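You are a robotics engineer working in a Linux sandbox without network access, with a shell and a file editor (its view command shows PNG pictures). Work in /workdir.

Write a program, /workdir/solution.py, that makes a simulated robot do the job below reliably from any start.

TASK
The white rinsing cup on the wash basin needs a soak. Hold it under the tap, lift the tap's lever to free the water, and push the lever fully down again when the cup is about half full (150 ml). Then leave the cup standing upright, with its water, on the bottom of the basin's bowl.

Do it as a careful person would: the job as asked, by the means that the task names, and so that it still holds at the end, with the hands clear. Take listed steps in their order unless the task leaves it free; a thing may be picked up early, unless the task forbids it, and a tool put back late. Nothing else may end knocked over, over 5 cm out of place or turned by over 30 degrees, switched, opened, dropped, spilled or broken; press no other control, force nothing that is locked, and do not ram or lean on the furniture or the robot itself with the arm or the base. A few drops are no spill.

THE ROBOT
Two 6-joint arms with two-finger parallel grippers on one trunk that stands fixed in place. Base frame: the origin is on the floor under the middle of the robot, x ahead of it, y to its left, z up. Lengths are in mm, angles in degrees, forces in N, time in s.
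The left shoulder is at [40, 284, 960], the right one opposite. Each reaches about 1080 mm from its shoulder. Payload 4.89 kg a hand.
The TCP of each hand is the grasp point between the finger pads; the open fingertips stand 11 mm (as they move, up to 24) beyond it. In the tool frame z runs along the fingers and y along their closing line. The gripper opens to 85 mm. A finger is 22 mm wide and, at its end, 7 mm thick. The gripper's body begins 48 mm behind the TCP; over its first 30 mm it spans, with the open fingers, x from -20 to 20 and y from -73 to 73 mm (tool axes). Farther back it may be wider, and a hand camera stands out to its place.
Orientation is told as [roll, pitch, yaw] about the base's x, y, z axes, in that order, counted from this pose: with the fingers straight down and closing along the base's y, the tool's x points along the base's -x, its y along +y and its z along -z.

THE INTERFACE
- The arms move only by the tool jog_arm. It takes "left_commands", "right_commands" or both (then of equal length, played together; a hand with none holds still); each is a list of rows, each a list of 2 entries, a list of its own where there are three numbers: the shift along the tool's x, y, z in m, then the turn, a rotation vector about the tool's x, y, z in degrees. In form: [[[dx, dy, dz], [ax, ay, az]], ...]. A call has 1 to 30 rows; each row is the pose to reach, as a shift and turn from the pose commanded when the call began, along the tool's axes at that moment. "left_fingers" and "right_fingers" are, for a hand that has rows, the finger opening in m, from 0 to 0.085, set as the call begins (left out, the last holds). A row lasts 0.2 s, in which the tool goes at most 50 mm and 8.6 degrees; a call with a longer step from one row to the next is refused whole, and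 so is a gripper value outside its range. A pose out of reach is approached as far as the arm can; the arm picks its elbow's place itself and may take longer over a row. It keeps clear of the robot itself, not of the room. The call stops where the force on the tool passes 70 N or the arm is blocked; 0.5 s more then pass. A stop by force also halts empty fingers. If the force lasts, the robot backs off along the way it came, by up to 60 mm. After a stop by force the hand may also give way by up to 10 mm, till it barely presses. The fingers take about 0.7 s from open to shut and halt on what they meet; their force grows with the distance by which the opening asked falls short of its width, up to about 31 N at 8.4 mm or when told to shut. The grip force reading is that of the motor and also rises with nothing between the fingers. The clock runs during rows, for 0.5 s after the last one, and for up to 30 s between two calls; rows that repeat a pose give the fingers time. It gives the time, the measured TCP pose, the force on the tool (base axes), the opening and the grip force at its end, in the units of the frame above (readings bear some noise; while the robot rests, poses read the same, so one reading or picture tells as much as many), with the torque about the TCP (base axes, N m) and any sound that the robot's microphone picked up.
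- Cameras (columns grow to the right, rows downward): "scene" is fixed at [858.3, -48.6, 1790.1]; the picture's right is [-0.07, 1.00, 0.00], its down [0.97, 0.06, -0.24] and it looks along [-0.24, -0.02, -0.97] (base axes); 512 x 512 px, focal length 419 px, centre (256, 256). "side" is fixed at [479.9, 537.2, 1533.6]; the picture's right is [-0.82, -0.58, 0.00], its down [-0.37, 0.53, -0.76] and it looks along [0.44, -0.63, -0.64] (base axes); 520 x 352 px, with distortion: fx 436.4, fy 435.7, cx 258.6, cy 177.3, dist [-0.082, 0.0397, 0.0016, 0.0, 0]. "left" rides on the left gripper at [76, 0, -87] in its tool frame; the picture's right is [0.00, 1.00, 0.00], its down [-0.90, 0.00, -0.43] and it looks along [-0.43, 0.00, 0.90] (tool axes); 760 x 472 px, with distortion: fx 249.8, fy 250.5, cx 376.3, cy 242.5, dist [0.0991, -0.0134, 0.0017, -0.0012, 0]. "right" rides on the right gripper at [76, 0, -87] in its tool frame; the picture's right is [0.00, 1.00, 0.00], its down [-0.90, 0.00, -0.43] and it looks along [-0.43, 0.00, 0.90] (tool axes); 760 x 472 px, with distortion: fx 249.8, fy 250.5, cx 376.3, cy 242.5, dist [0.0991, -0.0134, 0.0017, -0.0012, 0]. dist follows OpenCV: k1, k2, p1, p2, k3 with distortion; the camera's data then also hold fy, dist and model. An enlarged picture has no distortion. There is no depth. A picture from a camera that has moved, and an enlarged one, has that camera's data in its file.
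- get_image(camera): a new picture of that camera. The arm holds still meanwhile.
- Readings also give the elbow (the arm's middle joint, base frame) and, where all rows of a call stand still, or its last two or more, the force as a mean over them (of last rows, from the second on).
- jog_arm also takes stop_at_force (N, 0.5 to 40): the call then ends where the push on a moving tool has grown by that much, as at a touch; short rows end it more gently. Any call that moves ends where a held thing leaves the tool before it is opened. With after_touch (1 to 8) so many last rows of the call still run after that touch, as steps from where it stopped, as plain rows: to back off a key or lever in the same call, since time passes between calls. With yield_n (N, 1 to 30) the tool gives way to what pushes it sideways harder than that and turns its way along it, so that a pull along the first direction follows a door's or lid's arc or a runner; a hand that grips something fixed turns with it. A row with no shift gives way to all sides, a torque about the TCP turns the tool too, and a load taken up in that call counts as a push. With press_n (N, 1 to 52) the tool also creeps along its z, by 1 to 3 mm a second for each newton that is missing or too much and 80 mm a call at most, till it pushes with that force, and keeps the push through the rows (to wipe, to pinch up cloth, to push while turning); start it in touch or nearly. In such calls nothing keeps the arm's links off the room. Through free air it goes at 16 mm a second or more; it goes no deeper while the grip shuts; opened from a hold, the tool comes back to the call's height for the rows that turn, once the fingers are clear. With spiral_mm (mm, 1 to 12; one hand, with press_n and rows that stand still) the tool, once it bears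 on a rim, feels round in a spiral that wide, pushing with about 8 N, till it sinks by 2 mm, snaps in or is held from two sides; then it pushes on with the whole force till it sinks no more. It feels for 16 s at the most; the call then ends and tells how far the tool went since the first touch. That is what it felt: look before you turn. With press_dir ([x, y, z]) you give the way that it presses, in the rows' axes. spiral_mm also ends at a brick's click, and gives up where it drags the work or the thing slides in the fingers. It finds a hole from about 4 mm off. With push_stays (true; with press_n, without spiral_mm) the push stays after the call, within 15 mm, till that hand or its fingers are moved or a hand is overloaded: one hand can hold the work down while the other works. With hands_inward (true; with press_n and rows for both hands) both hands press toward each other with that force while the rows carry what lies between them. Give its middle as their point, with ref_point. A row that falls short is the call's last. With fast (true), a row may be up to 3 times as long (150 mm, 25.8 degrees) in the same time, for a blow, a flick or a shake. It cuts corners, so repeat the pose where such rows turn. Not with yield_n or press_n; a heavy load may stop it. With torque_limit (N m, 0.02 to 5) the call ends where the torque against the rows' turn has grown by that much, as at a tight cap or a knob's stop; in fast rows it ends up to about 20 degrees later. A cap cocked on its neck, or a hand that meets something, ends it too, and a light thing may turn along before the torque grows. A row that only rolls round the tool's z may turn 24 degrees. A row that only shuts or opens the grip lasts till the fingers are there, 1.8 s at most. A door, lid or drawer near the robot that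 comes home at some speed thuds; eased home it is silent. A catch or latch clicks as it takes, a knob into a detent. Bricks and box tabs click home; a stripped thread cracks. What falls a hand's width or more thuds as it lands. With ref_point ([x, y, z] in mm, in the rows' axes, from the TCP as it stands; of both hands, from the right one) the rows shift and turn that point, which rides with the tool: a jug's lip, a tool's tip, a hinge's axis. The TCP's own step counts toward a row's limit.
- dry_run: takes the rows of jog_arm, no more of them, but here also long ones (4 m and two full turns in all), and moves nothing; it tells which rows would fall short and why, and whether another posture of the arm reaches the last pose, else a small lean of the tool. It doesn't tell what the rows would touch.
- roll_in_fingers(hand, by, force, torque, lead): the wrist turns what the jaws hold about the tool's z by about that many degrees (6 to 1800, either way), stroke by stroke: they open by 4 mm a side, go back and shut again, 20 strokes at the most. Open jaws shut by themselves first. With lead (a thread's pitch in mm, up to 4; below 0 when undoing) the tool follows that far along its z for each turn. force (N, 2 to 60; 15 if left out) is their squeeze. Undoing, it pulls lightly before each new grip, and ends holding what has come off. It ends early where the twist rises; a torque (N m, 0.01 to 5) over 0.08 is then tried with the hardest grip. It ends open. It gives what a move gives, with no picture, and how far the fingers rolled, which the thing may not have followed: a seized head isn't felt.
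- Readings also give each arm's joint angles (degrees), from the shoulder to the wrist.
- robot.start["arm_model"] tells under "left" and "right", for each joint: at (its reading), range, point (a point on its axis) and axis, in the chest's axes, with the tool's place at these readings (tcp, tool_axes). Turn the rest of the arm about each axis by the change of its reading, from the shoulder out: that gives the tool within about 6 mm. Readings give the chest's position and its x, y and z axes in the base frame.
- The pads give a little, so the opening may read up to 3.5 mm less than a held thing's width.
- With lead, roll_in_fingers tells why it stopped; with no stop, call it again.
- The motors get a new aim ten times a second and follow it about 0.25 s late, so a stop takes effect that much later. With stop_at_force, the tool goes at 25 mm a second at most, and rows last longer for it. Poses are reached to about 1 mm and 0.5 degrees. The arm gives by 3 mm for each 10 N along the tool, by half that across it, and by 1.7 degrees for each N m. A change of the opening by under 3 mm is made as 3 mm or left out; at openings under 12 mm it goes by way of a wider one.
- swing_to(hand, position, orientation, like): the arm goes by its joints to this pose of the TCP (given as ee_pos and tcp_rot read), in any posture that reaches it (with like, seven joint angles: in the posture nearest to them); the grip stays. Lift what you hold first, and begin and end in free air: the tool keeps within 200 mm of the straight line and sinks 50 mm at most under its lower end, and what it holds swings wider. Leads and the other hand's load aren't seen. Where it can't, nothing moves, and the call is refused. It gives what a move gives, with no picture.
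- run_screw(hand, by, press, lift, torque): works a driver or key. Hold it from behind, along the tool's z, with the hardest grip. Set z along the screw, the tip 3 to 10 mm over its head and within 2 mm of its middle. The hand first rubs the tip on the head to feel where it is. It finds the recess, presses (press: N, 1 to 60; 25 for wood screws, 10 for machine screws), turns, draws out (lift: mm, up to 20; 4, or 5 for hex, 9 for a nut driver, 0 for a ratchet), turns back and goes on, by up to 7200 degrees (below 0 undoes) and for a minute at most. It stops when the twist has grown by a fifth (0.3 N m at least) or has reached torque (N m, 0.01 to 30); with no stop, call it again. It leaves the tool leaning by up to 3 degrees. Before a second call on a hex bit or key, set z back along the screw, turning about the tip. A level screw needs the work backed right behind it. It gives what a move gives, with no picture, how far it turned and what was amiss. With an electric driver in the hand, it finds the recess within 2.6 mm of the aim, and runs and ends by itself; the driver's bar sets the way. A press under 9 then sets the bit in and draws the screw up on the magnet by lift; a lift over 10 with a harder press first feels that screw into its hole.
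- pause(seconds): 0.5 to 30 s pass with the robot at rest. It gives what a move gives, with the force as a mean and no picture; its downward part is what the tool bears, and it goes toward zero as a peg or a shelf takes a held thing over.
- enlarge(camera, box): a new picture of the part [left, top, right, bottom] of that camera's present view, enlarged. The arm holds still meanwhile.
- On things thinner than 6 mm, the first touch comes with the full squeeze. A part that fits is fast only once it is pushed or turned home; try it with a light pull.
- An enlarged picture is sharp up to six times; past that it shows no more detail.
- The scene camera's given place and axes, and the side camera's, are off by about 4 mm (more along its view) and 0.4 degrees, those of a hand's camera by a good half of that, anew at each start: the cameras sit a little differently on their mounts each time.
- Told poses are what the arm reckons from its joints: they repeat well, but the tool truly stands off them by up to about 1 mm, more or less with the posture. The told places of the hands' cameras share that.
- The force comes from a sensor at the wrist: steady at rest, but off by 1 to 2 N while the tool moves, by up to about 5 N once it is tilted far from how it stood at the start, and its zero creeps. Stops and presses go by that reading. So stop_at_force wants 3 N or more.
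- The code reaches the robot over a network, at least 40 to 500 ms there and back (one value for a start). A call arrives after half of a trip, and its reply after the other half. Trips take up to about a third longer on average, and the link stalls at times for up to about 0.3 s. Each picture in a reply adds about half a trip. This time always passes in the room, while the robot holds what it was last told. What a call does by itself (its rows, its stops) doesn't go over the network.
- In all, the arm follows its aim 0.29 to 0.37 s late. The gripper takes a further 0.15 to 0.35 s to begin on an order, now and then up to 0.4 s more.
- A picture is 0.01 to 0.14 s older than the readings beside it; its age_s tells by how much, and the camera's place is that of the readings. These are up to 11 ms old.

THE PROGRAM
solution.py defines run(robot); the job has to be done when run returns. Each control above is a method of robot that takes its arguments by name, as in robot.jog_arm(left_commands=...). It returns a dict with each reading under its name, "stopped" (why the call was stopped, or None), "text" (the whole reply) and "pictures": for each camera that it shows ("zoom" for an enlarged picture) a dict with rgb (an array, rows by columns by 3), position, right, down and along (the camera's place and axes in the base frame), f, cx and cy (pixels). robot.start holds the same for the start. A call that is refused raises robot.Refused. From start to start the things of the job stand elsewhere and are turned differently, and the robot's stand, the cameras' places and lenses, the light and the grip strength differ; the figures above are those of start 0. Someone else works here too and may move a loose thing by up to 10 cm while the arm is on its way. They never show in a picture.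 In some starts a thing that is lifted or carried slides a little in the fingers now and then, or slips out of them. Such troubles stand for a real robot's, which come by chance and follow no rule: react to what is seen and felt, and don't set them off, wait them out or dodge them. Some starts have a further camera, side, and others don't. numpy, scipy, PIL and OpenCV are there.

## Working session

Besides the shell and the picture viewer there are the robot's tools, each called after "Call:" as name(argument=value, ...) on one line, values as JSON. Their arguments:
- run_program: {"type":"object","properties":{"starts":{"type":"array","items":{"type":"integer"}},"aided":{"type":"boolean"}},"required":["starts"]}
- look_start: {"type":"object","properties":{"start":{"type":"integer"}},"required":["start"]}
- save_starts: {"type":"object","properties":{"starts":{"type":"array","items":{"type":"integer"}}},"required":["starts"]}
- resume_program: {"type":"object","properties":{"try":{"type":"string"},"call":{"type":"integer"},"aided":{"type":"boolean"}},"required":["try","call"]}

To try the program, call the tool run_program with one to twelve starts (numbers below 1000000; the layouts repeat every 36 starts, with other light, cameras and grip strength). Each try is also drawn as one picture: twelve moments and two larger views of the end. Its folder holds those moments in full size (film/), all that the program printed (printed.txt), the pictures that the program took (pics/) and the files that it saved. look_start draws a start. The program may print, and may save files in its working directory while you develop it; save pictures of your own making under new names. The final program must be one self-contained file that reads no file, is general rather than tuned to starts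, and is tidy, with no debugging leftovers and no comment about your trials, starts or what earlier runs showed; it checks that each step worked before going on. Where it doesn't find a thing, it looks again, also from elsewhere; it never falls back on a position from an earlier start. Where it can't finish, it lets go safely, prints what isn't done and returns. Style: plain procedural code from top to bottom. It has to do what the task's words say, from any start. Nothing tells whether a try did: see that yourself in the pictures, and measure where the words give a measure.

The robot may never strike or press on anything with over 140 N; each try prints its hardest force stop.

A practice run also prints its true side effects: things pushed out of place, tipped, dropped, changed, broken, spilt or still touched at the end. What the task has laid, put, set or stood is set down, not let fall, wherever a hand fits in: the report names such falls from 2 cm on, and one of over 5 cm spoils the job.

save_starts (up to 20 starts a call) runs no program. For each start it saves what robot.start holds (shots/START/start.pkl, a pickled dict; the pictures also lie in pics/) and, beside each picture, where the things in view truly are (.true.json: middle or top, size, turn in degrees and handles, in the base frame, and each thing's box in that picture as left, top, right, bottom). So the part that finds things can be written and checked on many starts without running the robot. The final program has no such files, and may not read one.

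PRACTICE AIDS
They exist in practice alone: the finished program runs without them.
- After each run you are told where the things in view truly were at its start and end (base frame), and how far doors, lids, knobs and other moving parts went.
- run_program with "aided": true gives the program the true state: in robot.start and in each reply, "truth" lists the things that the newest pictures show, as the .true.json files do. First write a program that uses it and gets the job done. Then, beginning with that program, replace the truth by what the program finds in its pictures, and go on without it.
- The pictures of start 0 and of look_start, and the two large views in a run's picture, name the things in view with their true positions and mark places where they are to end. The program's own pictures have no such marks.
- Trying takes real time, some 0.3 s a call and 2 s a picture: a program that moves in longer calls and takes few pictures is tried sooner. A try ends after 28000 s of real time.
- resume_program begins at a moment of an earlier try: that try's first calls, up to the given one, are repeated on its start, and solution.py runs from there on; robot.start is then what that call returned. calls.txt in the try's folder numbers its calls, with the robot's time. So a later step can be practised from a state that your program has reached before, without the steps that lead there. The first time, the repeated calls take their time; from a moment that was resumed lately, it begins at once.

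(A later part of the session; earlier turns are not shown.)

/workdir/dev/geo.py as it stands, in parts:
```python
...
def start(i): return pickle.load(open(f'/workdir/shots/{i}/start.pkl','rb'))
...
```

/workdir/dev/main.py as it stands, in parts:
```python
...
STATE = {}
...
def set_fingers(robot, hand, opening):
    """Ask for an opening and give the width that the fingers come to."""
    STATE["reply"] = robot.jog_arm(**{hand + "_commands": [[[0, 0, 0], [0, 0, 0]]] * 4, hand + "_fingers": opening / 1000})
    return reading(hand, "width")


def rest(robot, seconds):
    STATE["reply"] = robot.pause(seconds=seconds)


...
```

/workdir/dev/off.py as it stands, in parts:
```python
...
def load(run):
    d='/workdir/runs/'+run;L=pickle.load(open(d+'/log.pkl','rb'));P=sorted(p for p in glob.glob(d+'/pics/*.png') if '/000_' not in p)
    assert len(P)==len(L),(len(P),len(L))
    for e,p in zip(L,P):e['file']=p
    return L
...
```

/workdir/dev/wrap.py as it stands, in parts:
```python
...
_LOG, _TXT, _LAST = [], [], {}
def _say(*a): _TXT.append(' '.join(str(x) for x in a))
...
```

Call:
run_program(starts=[135,136,137,138,139,140,141,142,143,144,145,146])

```text
start 135: the program ran to its end; ended at 89 s after 73 calls; force stops 0; side effects: none; picture: runs/025_start135/film.png
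truly, at the start (base frame, mm): rinsing cup middle [981.0, 89.0, 868.0], turned 6.0 degrees; wash basin top [805.0, -47.0, 677.0], turned -90.0 degrees; hair oil spray spray button middle [437.0, -299.0, 759.0], slid to -0.0 (shut 0.0, open 5.0); foot spray can cap middle [483.0, -327.0, 745.0], turned -70.0 degrees; body spray can cap middle [410.0, -334.0, 713.0], turned 105.0 degrees; sheen spray can cap middle [300.0, -329.0, 735.0], turned 155.0 degrees; talc spray can cap middle [461.0, -409.0, 696.0], turned -90.0 degrees; face mist bottle spray button middle [545.0, -462.0, 724.0], slid to -0.0 (shut 0.0, open 5.0)
truly, at the end (base frame, mm): rinsing cup middle [805.0, -48.0, 724.0], turned -25.0 degrees; wash basin top [805.0, -47.0, 677.0], turned -90.0 degrees; basin tap lever middle [984.0, -34.0, 914.0], turned to 0.0 degrees (shut 0.0, open 26.0); basin tap heat collar middle [988.0, -43.0, 889.0], turned to -1.9 degrees (shut -45.0, open 45.0); face wash bottle middle [986.0, -214.0, 920.0], turned -58.0 degrees; face wash bottle pump middle [980.0, -217.0, 1048.0], slid to -0.0 (shut 0.0, open 14.0)
truly, parts that move: hair oil spray spray button slides from 0 (shut) to 5 (open) mm: -0 at the start, -0 to -0 on the way, -0 at the end; face mist bottle spray button slides from 0 (shut) to 5 (open) mm: -0 at the start, -0 to -0 on the way, -0 at the end; basin tap lever turns from 0 (shut) to 26 (open) degrees: -0 at the start, -0 to 4.8 on the way, 0 at the end; basin tap heat collar turns from -45 (shut) to 45 (open) degrees: 0 at the start, -1.9 to 0 on the way, -1.9 at the end; face wash bottle pump slides from 0 (shut) to 14 (open) mm: -0 at the start, -0 to -0 on the way, -0 at the end
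Done: the tap is shut and the cup stands in the bowl with about 146 ml.

start 136: the program ran to its end; ended at 82 s after 76 calls; force stops 0; side effects: none; picture: runs/025_start136/film.png
truly, at the start (base frame, mm): rinsing cup middle [979.0, 68.0, 868.0], turned -102.0 degrees; wash basin top [805.0, -47.0, 677.0], turned -90.0 degrees; face wash bottle pump middle [980.0, -217.0, 1048.0], slid to -0.0 (shut 0.0, open 14.0); foot spray can cap middle [483.0, -327.0, 745.0], turned -70.0 degrees; face wash bottle middle [986.0, -214.0, 920.0], turned -58.0 degrees; hair oil spray spray button middle [437.0, -299.0, 759.0], slid to -0.0 (shut 0.0, open 5.0); face mist bottle spray button middle [545.0, -462.0, 724.0], slid to -0.0 (shut 0.0, open 5.0)
truly, at the end (base frame, mm): rinsing cup middle [805.0, -48.0, 724.0], turned -133.0 degrees; wash basin top [805.0, -47.0, 677.0], turned -90.0 degrees; basin tap lever middle [984.0, -34.0, 914.0], turned to -0.0 degrees (shut 0.0, open 26.0); basin tap heat collar middle [988.0, -43.0, 889.0], turned to -2.1 degrees (shut -45.0, open 45.0); face wash bottle middle [986.0, -214.0, 920.0], turned -58.0 degrees
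truly, parts that move: face wash bottle pump slides from 0 (shut) to 14 (open) mm: -0 at the start, -0 to -0 on the way, -0 at the end; hair oil spray spray button slides from 0 (shut) to 5 (open) mm: -0 at the start, -0 to -0 on the way, -0 at the end; face mist bottle spray button slides from 0 (shut) to 5 (open) mm: -0 at the start, -0 to -0 on the way, -0 at the end; basin tap lever turns from 0 (shut) to 26 (open) degrees: -0 at the start, -0 to 5 on the way, -0 at the end; basin tap heat collar turns from -45 (shut) to 45 (open) degrees: 0 at the start, -2.1 to 0 on the way, -2.1 at the end
Done: the tap is shut and the cup stands in the bowl with about 144 ml.

start 137: the program ran to its end; ended at 101 s after 67 calls; force stops 0; side effects: none; picture: runs/025_start137/film.png
truly, at the start (base frame, mm): rinsing cup middle [976.0, 120.0, 868.0], turned 179.0 degrees; wash basin top [805.0, 3.0, 677.0], turned -90.0 degrees; foot spray can cap middle [483.0, -277.0, 745.0], turned -70.0 degrees; hair oil spray spray button middle [437.0, -249.0, 759.0], slid to -0.0 (shut 0.0, open 5.0); face wash bottle pump middle [980.0, -167.0, 1048.0], slid to -0.0 (shut 0.0, open 14.0)
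truly, at the end (base frame, mm): rinsing cup middle [805.0, 2.0, 724.0], turned 150.0 degrees; wash basin top [805.0, 3.0, 677.0], turned -90.0 degrees; basin tap lever middle [984.0, 16.0, 914.0], turned to 0.0 degrees (shut 0.0, open 26.0); basin tap heat collar middle [988.0, 7.0, 889.0], turned to -3.4 degrees (shut -45.0, open 45.0); face wash bottle middle [986.0, -164.0, 920.0], turned -58.0 degrees; face wash bottle pump middle [980.0, -167.0, 1048.0], slid to -0.0 (shut 0.0, open 14.0)
truly, parts that move: hair oil spray spray button slides from 0 (shut) to 5 (open) mm: -0 at the start, -0 to -0 on the way, -0 at the end; face wash bottle pump slides from 0 (shut) to 14 (open) mm: -0 at the start, -0 to -0 on the way, -0 at the end; basin tap lever turns from 0 (shut) to 26 (open) degrees: -0 at the start, -0 to 4.7 on the way, 0 at the end; basin tap heat collar turns from -45 (shut) to 45 (open) degrees: 0 at the start, -3.6 to 0 on the way, -3.4 at the end; basin stop valve turns from 0 (shut) to 90 (open) degrees: 90 at the start, 90 to 90 on the way, 90 at the end
Done: the tap is shut and the cup stands in the bowl with about 147 ml.

start 138: the program ran to its end; ended at 81 s after 73 calls; force stops 0; side effects: none; picture: runs/025_start138/film.png
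truly, at the start (base frame, mm): rinsing cup middle [974.0, 41.0, 868.0], turned 176.0 degrees; wash basin top [805.0, -47.0, 677.0], turned -90.0 degrees; foot spray can cap middle [483.0, -327.0, 745.0], turned -70.0 degrees; face wash bottle pump middle [980.0, -217.0, 1048.0], slid to -0.0 (shut 0.0, open 14.0); hair oil spray spray button middle [437.0, -299.0, 759.0], slid to -0.0 (shut 0.0, open 5.0)
truly, at the end (base frame, mm): rinsing cup middle [805.0, -48.0, 724.0], turned 146.0 degrees; wash basin top [805.0, -47.0, 677.0], turned -90.0 degrees; basin tap lever middle [984.0, -34.0, 914.0], turned to 0.0 degrees (shut 0.0, open 26.0); basin tap heat collar middle [988.0, -43.0, 889.0], turned to -2.9 degrees (shut -45.0, open 45.0); face wash bottle middle [986.0, -214.0, 920.0], turned -58.0 degrees; face wash bottle pump middle [980.0, -217.0, 1048.0], slid to -0.0 (shut 0.0, open 14.0)
truly, parts that move: face wash bottle pump slides from 0 (shut) to 14 (open) mm: -0 at the start, -0 to -0 on the way, -0 at the end; hair oil spray spray button slides from 0 (shut) to 5 (open) mm: -0 at the start, -0 to -0 on the way, -0 at the end; basin tap lever turns from 0 (shut) to 26 (open) degrees: -0 at the start, -0 to 5.2 on the way, 0 at the end; basin tap heat collar turns from -45 (shut) to 45 (open) degrees: 0 at the start, -2.9 to 0 on the way, -2.9 at the end
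Done: the tap is shut and the cup stands in the bowl with about 140 ml.

start 139: the program ran to its end; ended at 95 s after 70 calls; force stops 0; side effects: none; picture: runs/025_start139/film.png
truly, at the start (base frame, mm): rinsing cup middle [993.0, 123.0, 868.0], turned -153.0 degrees; wash basin top [805.0, -47.0, 677.0], turned -90.0 degrees; face wash bottle pump middle [980.0, -217.0, 1048.0], slid to -0.0 (shut 0.0, open 14.0); foot spray can cap middle [483.0, -327.0, 745.0], turned -70.0 degrees; face wash bottle middle [986.0, -214.0, 920.0], turned -58.0 degrees; hair oil spray spray button middle [437.0, -299.0, 759.0], slid to -0.0 (shut 0.0, open 5.0); basin tap lever middle [985.0, -34.0, 914.0], turned to -0.0 degrees (shut 0.0, open 26.0); basin tap heat collar middle [988.0, -43.0, 889.0], turned to 0.0 degrees (shut -45.0, open 45.0)
truly, at the end (base frame, mm): rinsing cup middle [805.0, -46.0, 724.0], turned 178.0 degrees; wash basin top [805.0, -47.0, 677.0], turned -90.0 degrees; basin tap lever middle [984.0, -34.0, 914.0], turned to 0.0 degrees (shut 0.0, open 26.0); basin tap heat collar middle [988.0, -43.0, 889.0], turned to -2.4 degrees (shut -45.0, open 45.0); face wash bottle middle [986.0, -214.0, 920.0], turned -58.0 degrees; face wash bottle pump middle [980.0, -217.0, 1048.0], slid to -0.0 (shut 0.0, open 14.0)
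truly, parts that move: face wash bottle pump slides from 0 (shut) to 14 (open) mm: -0 at the start, -0 to -0 on the way, -0 at the end; hair oil spray spray button slides from 0 (shut) to 5 (open) mm: -0 at the start, -0 to -0 on the way, -0 at the end; basin tap lever turns from 0 (shut) to 26 (open) degrees: -0 at the start, -0 to 4.8 on the way, 0 at the end; basin tap heat collar turns from -45 (shut) to 45 (open) degrees: 0 at the start, -2.4 to 0 on the way, -2.4 at the end
Done: the tap is shut and the cup stands in the bowl with about 147 ml.

start 140: the program ran to its end; ended at 83 s after 76 calls; force stops 0; side effects: none; picture: runs/025_start140/film.png
truly, at the start (base frame, mm): rinsing cup middle [966.0, 15.0, 868.0], turned 0.0 degrees; wash basin top [805.0, -97.0, 677.0], turned -90.0 degrees; foot spray can cap middle [483.0, -377.0, 745.0], turned -70.0 degrees; hair oil spray spray button middle [437.0, -349.0, 759.0], slid to -0.0 (shut 0.0, open 5.0); face wash bottle pump middle [980.0, -267.0, 1048.0], slid to -0.0 (shut 0.0, open 14.0)
truly, at the end (base frame, mm): rinsing cup middle [805.0, -97.0, 724.0], turned -30.0 degrees; wash basin top [805.0, -97.0, 677.0], turned -90.0 degrees; basin tap lever middle [984.0, -84.0, 914.0], turned to -0.0 degrees (shut 0.0, open 26.0); basin tap heat collar middle [988.0, -93.0, 889.0], turned to -1.7 degrees (shut -45.0, open 45.0); face wash bottle middle [986.0, -264.0, 920.0], turned -58.0 degrees; face wash bottle pump middle [980.0, -267.0, 1048.0], slid to -0.0 (shut 0.0, open 14.0)
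truly, parts that move: hair oil spray spray button slides from 0 (shut) to 5 (open) mm: -0 at the start, -0 to -0 on the way, -0 at the end; face wash bottle pump slides from 0 (shut) to 14 (open) mm: -0 at the start, -0 to -0 on the way, -0 at the end; basin tap lever turns from 0 (shut) to 26 (open) degrees: -0 at the start, -0 to 5.1 on the way, -0 at the end; basin tap heat collar turns from -45 (shut) to 45 (open) degrees: 0 at the start, -1.7 to 0.2 on the way, -1.7 at the end; basin stop valve turns from 0 (shut) to 90 (open) degrees: 90 at the start, 90 to 90 on the way, 90 at the end
Done: the tap is shut and the cup stands in the bowl with about 147 ml.

start 141: the program ran to its end; ended at 106 s after 67 calls; force stops 0; side effects: none; picture: runs/025_start141/film.png
truly, at the start (base frame, mm): rinsing cup middle [971.0, 44.0, 868.0], turned -80.0 degrees; wash basin top [805.0, -47.0, 677.0], turned -90.0 degrees; hair oil spray spray button middle [437.0, -299.0, 759.0], slid to -0.0 (shut 0.0, open 5.0); foot spray can cap middle [483.0, -327.0, 745.0], turned -70.0 degrees
truly, at the end (base frame, mm): rinsing cup middle [805.0, -47.0, 724.0], turned -110.0 degrees; wash basin top [805.0, -47.0, 677.0], turned -90.0 degrees; basin tap lever middle [984.0, -34.0, 914.0], turned to 0.0 degrees (shut 0.0, open 26.0); basin tap heat collar middle [988.0, -43.0, 889.0], turned to -2.7 degrees (shut -45.0, open 45.0); face wash bottle middle [986.0, -214.0, 920.0], turned -58.0 degrees; face wash bottle pump middle [980.0, -217.0, 1048.0], slid to -0.0 (shut 0.0, open 14.0)
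truly, parts that move: hair oil spray spray button slides from 0 (shut) to 5 (open) mm: -0 at the start, -0 to -0 on the way, -0 at the end; basin tap lever turns from 0 (shut) to 26 (open) degrees: -0 at the start, -0 to 4.9 on the way, 0 at the end; basin tap heat collar turns from -45 (shut) to 45 (open) degrees: 0 at the start, -2.7 to 0 on the way, -2.7 at the end; face wash bottle pump slides from 0 (shut) to 14 (open) mm: -0 at the start, -0 to -0 on the way, -0 at the end
Done: the tap is shut and the cup stands in the bowl with about 140 ml.

start 142: the program ran to its end; ended at 85 s after 70 calls; force stops 0; side effects: none; picture: runs/025_start142/film.png
truly, at the start (base frame, mm): rinsing cup middle [948.0, -123.0, 868.0], turned 154.0 degrees; wash basin top [755.0, -197.0, 677.0], turned -90.0 degrees; face wash bottle pump middle [930.0, -367.0, 1048.0], slid to -0.0 (shut 0.0, open 14.0); foot spray can cap middle [433.0, -477.0, 745.0], turned -70.0 degrees; hair oil spray spray button middle [387.0, -449.0, 759.0], slid to -0.0 (shut 0.0, open 5.0); face wash bottle middle [935.0, -364.0, 920.0], turned -58.0 degrees; body spray can cap middle [360.0, -484.0, 713.0], turned 105.0 degrees
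truly, at the end (base frame, mm): rinsing cup middle [755.0, -197.0, 724.0], turned 126.0 degrees; wash basin top [755.0, -197.0, 677.0], turned -90.0 degrees; basin tap lever middle [934.0, -184.0, 914.0], turned to -0.0 degrees (shut 0.0, open 26.0); basin tap heat collar middle [938.0, -193.0, 889.0], turned to -2.5 degrees (shut -45.0, open 45.0); face wash bottle middle [935.0, -364.0, 920.0], turned -58.0 degrees; face wash bottle pump middle [930.0, -367.0, 1048.0], slid to -0.0 (shut 0.0, open 14.0)
truly, parts that move: face wash bottle pump slides from 0 (shut) to 14 (open) mm: -0 at the start, -0 to -0 on the way, -0 at the end; hair oil spray spray button slides from 0 (shut) to 5 (open) mm: -0 at the start, -0 to -0 on the way, -0 at the end; basin tap lever turns from 0 (shut) to 26 (open) degrees: -0 at the start, -0 to 5.5 on the way, -0 at the end; basin tap heat collar turns from -45 (shut) to 45 (open) degrees: -0 at the start, -2.5 to -0 on the way, -2.5 at the end
Done: the tap is shut and the cup stands in the bowl with about 144 ml.

start 143: the program ran to its end; ended at 106 s after 67 calls; force stops 0; side effects: none; picture: runs/025_start143/film.png
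truly, at the start (base frame, mm): rinsing cup middle [975.0, 176.0, 867.0], turned 99.0 degrees; wash basin top [805.0, 3.0, 677.0], turned -90.0 degrees; hair oil spray spray button middle [437.0, -249.0, 759.0], slid to -0.0 (shut 0.0, open 5.0); foot spray can cap middle [483.0, -277.0, 745.0], turned -70.0 degrees; body spray can cap middle [410.0, -284.0, 713.0], turned 105.0 degrees; sheen spray can cap middle [300.0, -279.0, 735.0], turned 155.0 degrees
truly, at the end (base frame, mm): rinsing cup middle [804.0, 3.0, 724.0], turned 72.0 degrees; wash basin top [805.0, 3.0, 677.0], turned -90.0 degrees; basin tap lever middle [984.0, 16.0, 914.0], turned to 0.0 degrees (shut 0.0, open 26.0); basin tap heat collar middle [988.0, 7.0, 889.0], turned to -1.9 degrees (shut -45.0, open 45.0); face wash bottle middle [986.0, -164.0, 920.0], turned -58.0 degrees; face wash bottle pump middle [980.0, -167.0, 1048.0], slid to -0.0 (shut 0.0, open 14.0)
truly, parts that move: hair oil spray spray button slides from 0 (shut) to 5 (open) mm: -0 at the start, -0 to -0 on the way, -0 at the end; basin tap lever turns from 0 (shut) to 26 (open) degrees: -0 at the start, -0 to 4.9 on the way, 0 at the end; basin tap heat collar turns from -45 (shut) to 45 (open) degrees: 0 at the start, -1.9 to 0.1 on the way, -1.9 at the end; face wash bottle pump slides from 0 (shut) to 14 (open) mm: -0 at the start, -0 to -0 on the way, -0 at the end; basin stop valve turns from 0 (shut) to 90 (open) degrees: 90 at the start, 90 to 90 on the way, 90 at the end
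Done: the tap is shut and the cup stands in the bowl with about 147 ml.

start 144: the program ran to its end; ended at 95 s after 67 calls; force stops 0; side effects: none; picture: runs/025_start144/film.png
truly, at the start (base frame, mm): rinsing cup middle [986.0, 34.0, 868.0], turned 20.0 degrees; wash basin top [805.0, -47.0, 677.0], turned -90.0 degrees; hair oil spray spray button middle [437.0, -299.0, 759.0], slid to -0.0 (shut 0.0, open 5.0); foot spray can cap middle [483.0, -327.0, 745.0], turned -70.0 degrees; body spray can cap middle [410.0, -334.0, 713.0], turned 105.0 degrees; sheen spray can cap middle [300.0, -329.0, 735.0], turned 155.0 degrees; talc spray can cap middle [461.0, -409.0, 696.0], turned -90.0 degrees; face mist bottle spray button middle [545.0, -462.0, 724.0], slid to -0.0 (shut 0.0, open 5.0)
truly, at the end (base frame, mm): rinsing cup middle [805.0, -48.0, 724.0], turned -12.0 degrees; wash basin top [805.0, -47.0, 677.0], turned -90.0 degrees; basin tap lever middle [984.0, -34.0, 914.0], turned to 0.0 degrees (shut 0.0, open 26.0); basin tap heat collar middle [988.0, -43.0, 889.0], turned to -1.7 degrees (shut -45.0, open 45.0); face wash bottle middle [986.0, -214.0, 920.0], turned -58.0 degrees; face wash bottle pump middle [980.0, -217.0, 1048.0], slid to -0.0 (shut 0.0, open 14.0)
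truly, parts that move: hair oil spray spray button slides from 0 (shut) to 5 (open) mm: -0 at the start, -0 to -0 on the way, -0 at the end; face mist bottle spray button slides from 0 (shut) to 5 (open) mm: -0 at the start, -0 to -0 on the way, -0 at the end; basin tap lever turns from 0 (shut) to 26 (open) degrees: -0 at the start, -0 to 5.3 on the way, 0 at the end; basin tap heat collar turns from -45 (shut) to 45 (open) degrees: 0 at the start, -1.7 to 0 on the way, -1.7 at the end; face wash bottle pump slides from 0 (shut) to 14 (open) mm: -0 at the start, -0 to -0 on the way, -0 at the end
Done: the tap is shut and the cup stands in the bowl with about 149 ml.

start 145: the program ran to its end; ended at 81 s after 76 calls; force stops 0; side effects: none; picture: runs/025_start145/film.png
truly, at the start (base frame, mm): rinsing cup middle [993.0, 129.0, 868.0], turned -101.0 degrees; wash basin top [805.0, 3.0, 677.0], turned -90.0 degrees; hair oil spray spray button middle [437.0, -249.0, 759.0], slid to -0.0 (shut 0.0, open 5.0); foot spray can cap middle [483.0, -277.0, 745.0], turned -70.0 degrees; body spray can cap middle [410.0, -284.0, 713.0], turned 105.0 degrees; sheen spray can cap middle [300.0, -279.0, 735.0], turned 155.0 degrees; face mist bottle spray button middle [545.0, -412.0, 724.0], slid to -0.0 (shut 0.0, open 5.0); talc spray can cap middle [461.0, -359.0, 696.0], turned -90.0 degrees
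truly, at the end (base frame, mm): rinsing cup middle [805.0, 3.0, 724.0], turned -132.0 degrees; wash basin top [805.0, 3.0, 677.0], turned -90.0 degrees; basin tap lever middle [984.0, 16.0, 914.0], turned to 0.0 degrees (shut 0.0, open 26.0); basin tap heat collar middle [988.0, 7.0, 889.0], turned to -1.9 degrees (shut -45.0, open 45.0); face wash bottle middle [986.0, -164.0, 920.0], turned -58.0 degrees; face wash bottle pump middle [980.0, -167.0, 1048.0], slid to -0.0 (shut 0.0, open 14.0)
truly, parts that move: hair oil spray spray button slides from 0 (shut) to 5 (open) mm: -0 at the start, -0 to -0 on the way, -0 at the end; face mist bottle spray button slides from 0 (shut) to 5 (open) mm: -0 at the start, -0 to -0 on the way, -0 at the end; basin tap lever turns from 0 (shut) to 26 (open) degrees: -0 at the start, -0 to 4.9 on the way, 0 at the end; basin tap heat collar turns from -45 (shut) to 45 (open) degrees: 0 at the start, -1.9 to 0 on the way, -1.9 at the end; face wash bottle pump slides from 0 (shut) to 14 (open) mm: -0 at the start, -0 to -0 on the way, -0 at the end
Done: the tap is shut and the cup stands in the bowl with about 146 ml.

start 146: the program ran to its end; ended at 95 s after 73 calls; force stops 0; side effects: none; picture: runs/025_start146/film.png
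truly, at the start (base frame, mm): rinsing cup middle [979.0, 147.0, 867.0], turned 30.0 degrees; wash basin top [805.0, -47.0, 677.0], turned -90.0 degrees; hair oil spray spray button middle [437.0, -299.0, 759.0], slid to -0.0 (shut 0.0, open 5.0); foot spray can cap middle [483.0, -327.0, 745.0], turned -70.0 degrees
truly, at the end (base frame, mm): rinsing cup middle [805.0, -48.0, 724.0], turned 0.0 degrees; wash basin top [805.0, -47.0, 677.0], turned -90.0 degrees; basin tap lever middle [984.0, -34.0, 914.0], turned to 0.0 degrees (shut 0.0, open 26.0); basin tap heat collar middle [988.0, -43.0, 889.0], turned to -2.1 degrees (shut -45.0, open 45.0); face wash bottle middle [986.0, -214.0, 920.0], turned -58.0 degrees; face wash bottle pump middle [980.0, -217.0, 1048.0], slid to -0.0 (shut 0.0, open 14.0)
truly, parts that move: hair oil spray spray button slides from 0 (shut) to 5 (open) mm: -0 at the start, -0 to -0 on the way, -0 at the end; basin tap lever turns from 0 (shut) to 26 (open) degrees: -0 at the start, -0 to 4.9 on the way, 0 at the end; basin tap heat collar turns from -45 (shut) to 45 (open) degrees: 0 at the start, -2.1 to 0 on the way, -2.1 at the end; face wash bottle pump slides from 0 (shut) to 14 (open) mm: -0 at the start, -0 to -0 on the way, -0 at the end
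Done: the tap is shut and the cup stands in the bowl with about 157 ml.
```

View /workdir/runs/025_start137/film.png

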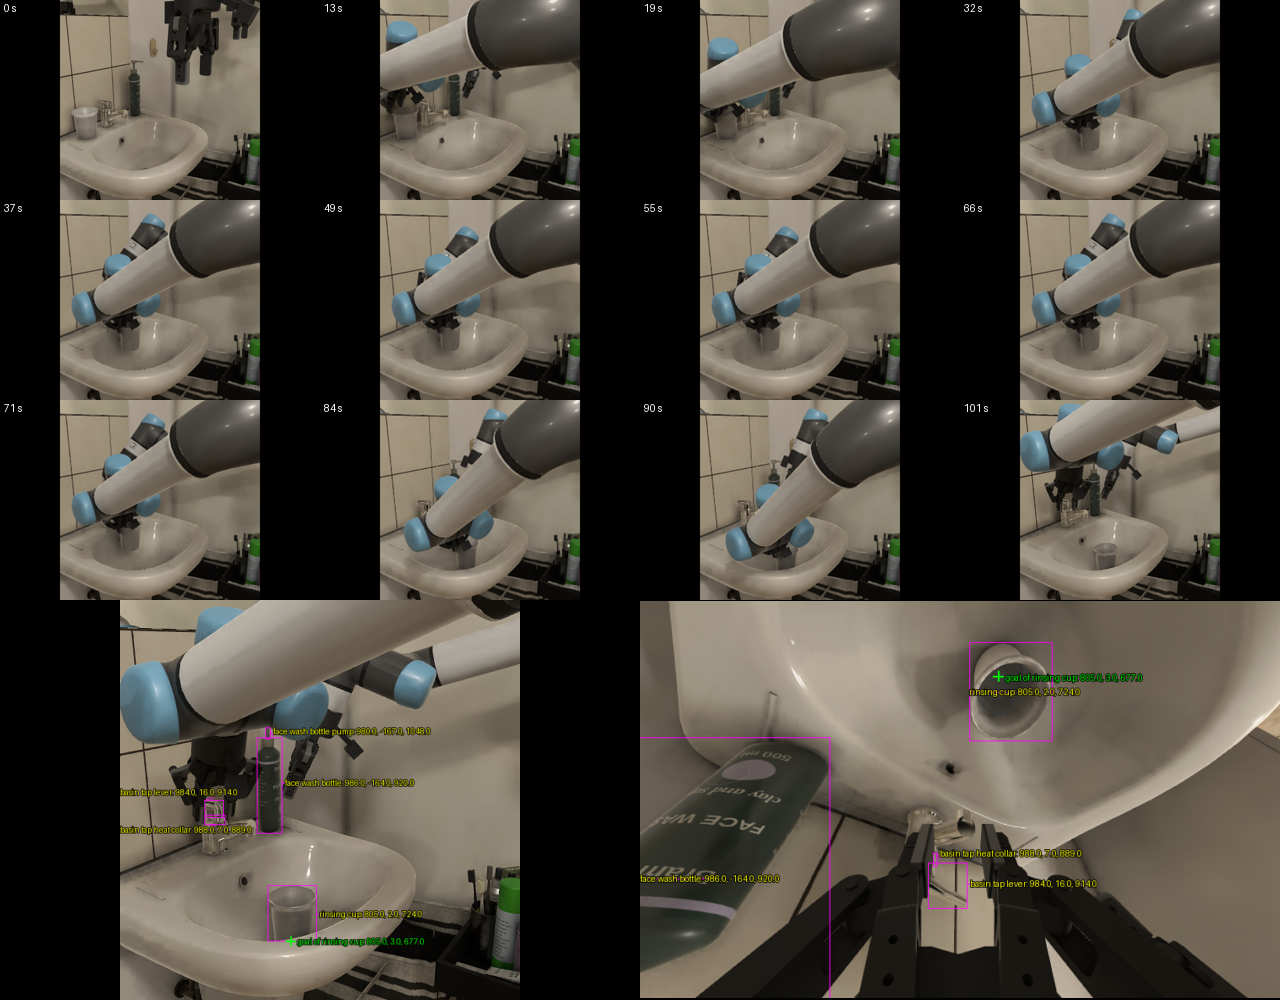

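```bash
cd /workdir/dev; python - <<'E'
import pickle,glob,numpy as np
for d in sorted(glob.glob('/workdir/runs/01[4579]*')+glob.glob('/workdir/runs/02[34]*')):
    try:L=pickle.load(open(d+'/log.pkl','rb'))
    except OSError:continue
    D=[(e['r']['time'],float(np.dot(*e['hold'])),e['step']) for e in L if e.get('hold') is not None]
    if not D:continue
    out=[];last=None
    for t,x,s in D:
        if last is None or abs(x-last)>2: out.append(f'{t:.0f}s:{x:.0f}({(s or "")[:5]})');last=x
    if min(x for t,x,s in D)<1.5: print(d[-12:],' '.join(out))
E
```

```text
s/014_start3 21s:5(lift_) 27s:3(hold_)
/015_start20 18s:5(lift_) 23s:3(hold_) 26s:-3(hold_)
/015_start23 20s:5(lift_) 29s:3(hold_)
023_start160 28s:5(lift_) 36s:-0(hold_) 79s:-6(stand)
023_start268 32s:5(lift_) 41s:2(hold_) 133s:-0(fill_) 167s:-3(fill_)
024_start160 29s:5(lift_) 51s:-2(pour) 81s:-4(fill_)
024_start268 32s:5(lift_) 40s:-2(stand) 69s:5(hold_) 72s:0(hold_) 117s:-3(fill_) 127s:-6(stand)
024_start304 27s:5(lift_) 34s:2(fill_) 49s:-0(pour) 79s:-5(fill_) 88s:-7(stand) 89s:-11(stand)
024_start412 31s:5(lift_) 40s:1(hold_) 56s:-3(pour) 95s:-11(stand)
```

```bash
cd /workdir/dev; cat drop.py; cat c28.py; grep -h "cup (" ../runs/016_*/debug.txt | tail -0; for d in ../runs/016_*; do echo $d $(grep '^#' $d/debug.txt | tail -1 | grep -o 'cup ([^)]*)'); done
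```

```text
# ======== forced drop (development only) ========
_carry = carry; _N = {'n': 0}
def carry(robot, rim, bearing, speed):
    _carry(robot, rim, bearing, speed); _N['n'] += 1
    key = int(abs(robot.start['left_ee_pos'][0] * 10 + robot.start['right_ee_pos'][1] * 10)) % 12
    if _N['n'] == 3:
        spots = [(40, 100, 928), (30, 60, 893), OVER_BOWL, UNDER_TAP, (100, 110, 930), (130, 120, 931), (25, 35, 875), (45, 8, 856), (10, 8, 830), (70, 105, 930), (35, 80, 910), UNDER_TAP]
        if key in (3, 7, 8, 11): _carry(robot, OVER_BOWL, 68, 100)
        _carry(robot, spots[key], 80 if spots[key][2] > 900 else 68, 100); _say('DROP', key, spots[key])
        set_fingers(robot, 'left', 22); rest(robot, 3); set_fingers(robot, 'left', 0)
        go(robot, {h: lookout(h) for h in HANDS}, left_fingers=.085)
        for h in HANDS: look(robot, h)
        print('drop', key, spots[key], _th('rinsing cup'), _cup()); STATE['hold'] = None
        raise RuntimeError('test')
from off import *
import os
runs=[os.path.basename(d) for d in sorted(glob.glob('/workdir/runs/016_*'))]
def search(views):
    x,y,az,tilt=[a.ravel() for a in np.meshgrid(np.arange(-48,49,8),np.arange(-56,57,8),np.radians(np.arange(0,360,12)),np.radians([8,20,73,94]))]
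    axes=np.c_[np.sin(tilt)*np.cos(az),np.sin(tilt)*np.sin(az),np.cos(tilt)];rims=np.c_[x,y,np.where(tilt<1,726,718)]+48*axes
    sc=np.concatenate([sum(support(v,cup_outline(v['eye'],r,a),4).mean(1) for v in views) for r,a in zip(np.array_split(rims,10),np.array_split(axes,10))])
    fits=[]
    for _ in range(4):
        k=sc.argmax();fits.append(fit_cup(views,rims[k],axes[k],(4,4,.08)));sc[(np.linalg.norm(rims-rims[k],axis=1)<20)&(axes@axes[k]>.9)]=-9
    return sorted(fits,key=lambda f:-f[2])
if __name__=='__main__':
  ims=[];P={}
  for run in runs:
    L=load(run)[-2:];vs=[vw(e) for e in L];t=time.time();f=search(vs);rim,ax,q=f[0];c,tt=tcup(L[1]);P[run]=(rim,ax)
    print(run,'c',c.round(),tt,'err',rim-48*ax-c,'tilt %.0f az %.0f'%(tilt_of(ax),np.degrees(np.arctan2(ax[1],ax[0]))),[round(float(x[2]),2) for x in f],'%.1fs'%(time.time()-t))
    for v in vs:
        u,w=project(v,c[None,None]);ims.append(draw(v,[cup_outline(v['eye'],rim,ax)],(u[0,0]-80,max(w[0,0]-75,0),u[0,0]+80,max(w[0,0]-75,0)+150),1.4))
  montage(ims,8,'../v/a.png');pickle.dump(P,open('../v/P16.pkl','wb'))
../runs/016_start0 cup ([-1.0, -32.0, 718.0], 74)
../runs/016_start1 cup ([18.0, 21.0, 721.0], 94)
../runs/016_start11 cup ([-12.0, 12.0, 729.0], 24)
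../runs/016_start17 cup ([2.0, 29.0, 727.0], 13)
../runs/016_start2 cup ([-11.0, -45.0, 719.0], 71)
../runs/016_start3 cup ([27.0, 0.0, 729.0], 21)
../runs/016_start4 cup ([8.0, -32.0, 718.0], 73)
../runs/016_start5 cup ([21.0, 18.0, 729.0], 23)
../runs/016_start6 cup ([-13.0, -28.0, 718.0], 73)
../runs/016_start7 cup ([-15.0, -15.0, 719.0], 71)
../runs/016_start8 cup ([-4.0, -12.0, 715.0], 77)
../runs/016_start9 cup ([14.0, -10.0, 716.0], 77)
```

```bash
cd /workdir/dev; cat > drop.py <<'E'

# ======== forced drop (development only) ========
_N = {'n': {}, 'done': False}
_PLAN = [('lift_cup', 2), ('lift_cup', 3), ('lift_cup', 4), ('hold_under_tap', 1), ('pour', 2), ('stand_cup', 1), ('stand_cup', 2), ('stand_cup', 3)]
_check = check_hold
def check_hold():
    robot, step = _LAST['robot'], _LAST.get('step'); _N['n'][step] = _N['n'].get(step, 0) + 1
    plan = _PLAN[_N['key'] % 8] if STATE['holder'] == 'left' else [('pour', 2), ('pour', 5), ('shut_tap', 1), ('stand_cup', 2)][_N['key'] % 4]
    if not _N['done'] and (step, _N['n'][step]) == plan:
        _N['done'] = True; _say('DROP', plan); print('drop', plan)
        set_fingers(robot, STATE['holder'], 22); rest(robot, 2); set_fingers(robot, STATE['holder'], 0)
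    _check()
_locate = locate_basin
def locate_basin(robot):
    _LAST['robot'] = robot; _N['key'] = int(robot.start['pictures']['left']['rgb'][::7, ::7].astype(int).sum())
    return _locate(robot)
E
cat main.py wrap.py drop.py > ../solution.py
```

```text
(no output)
```

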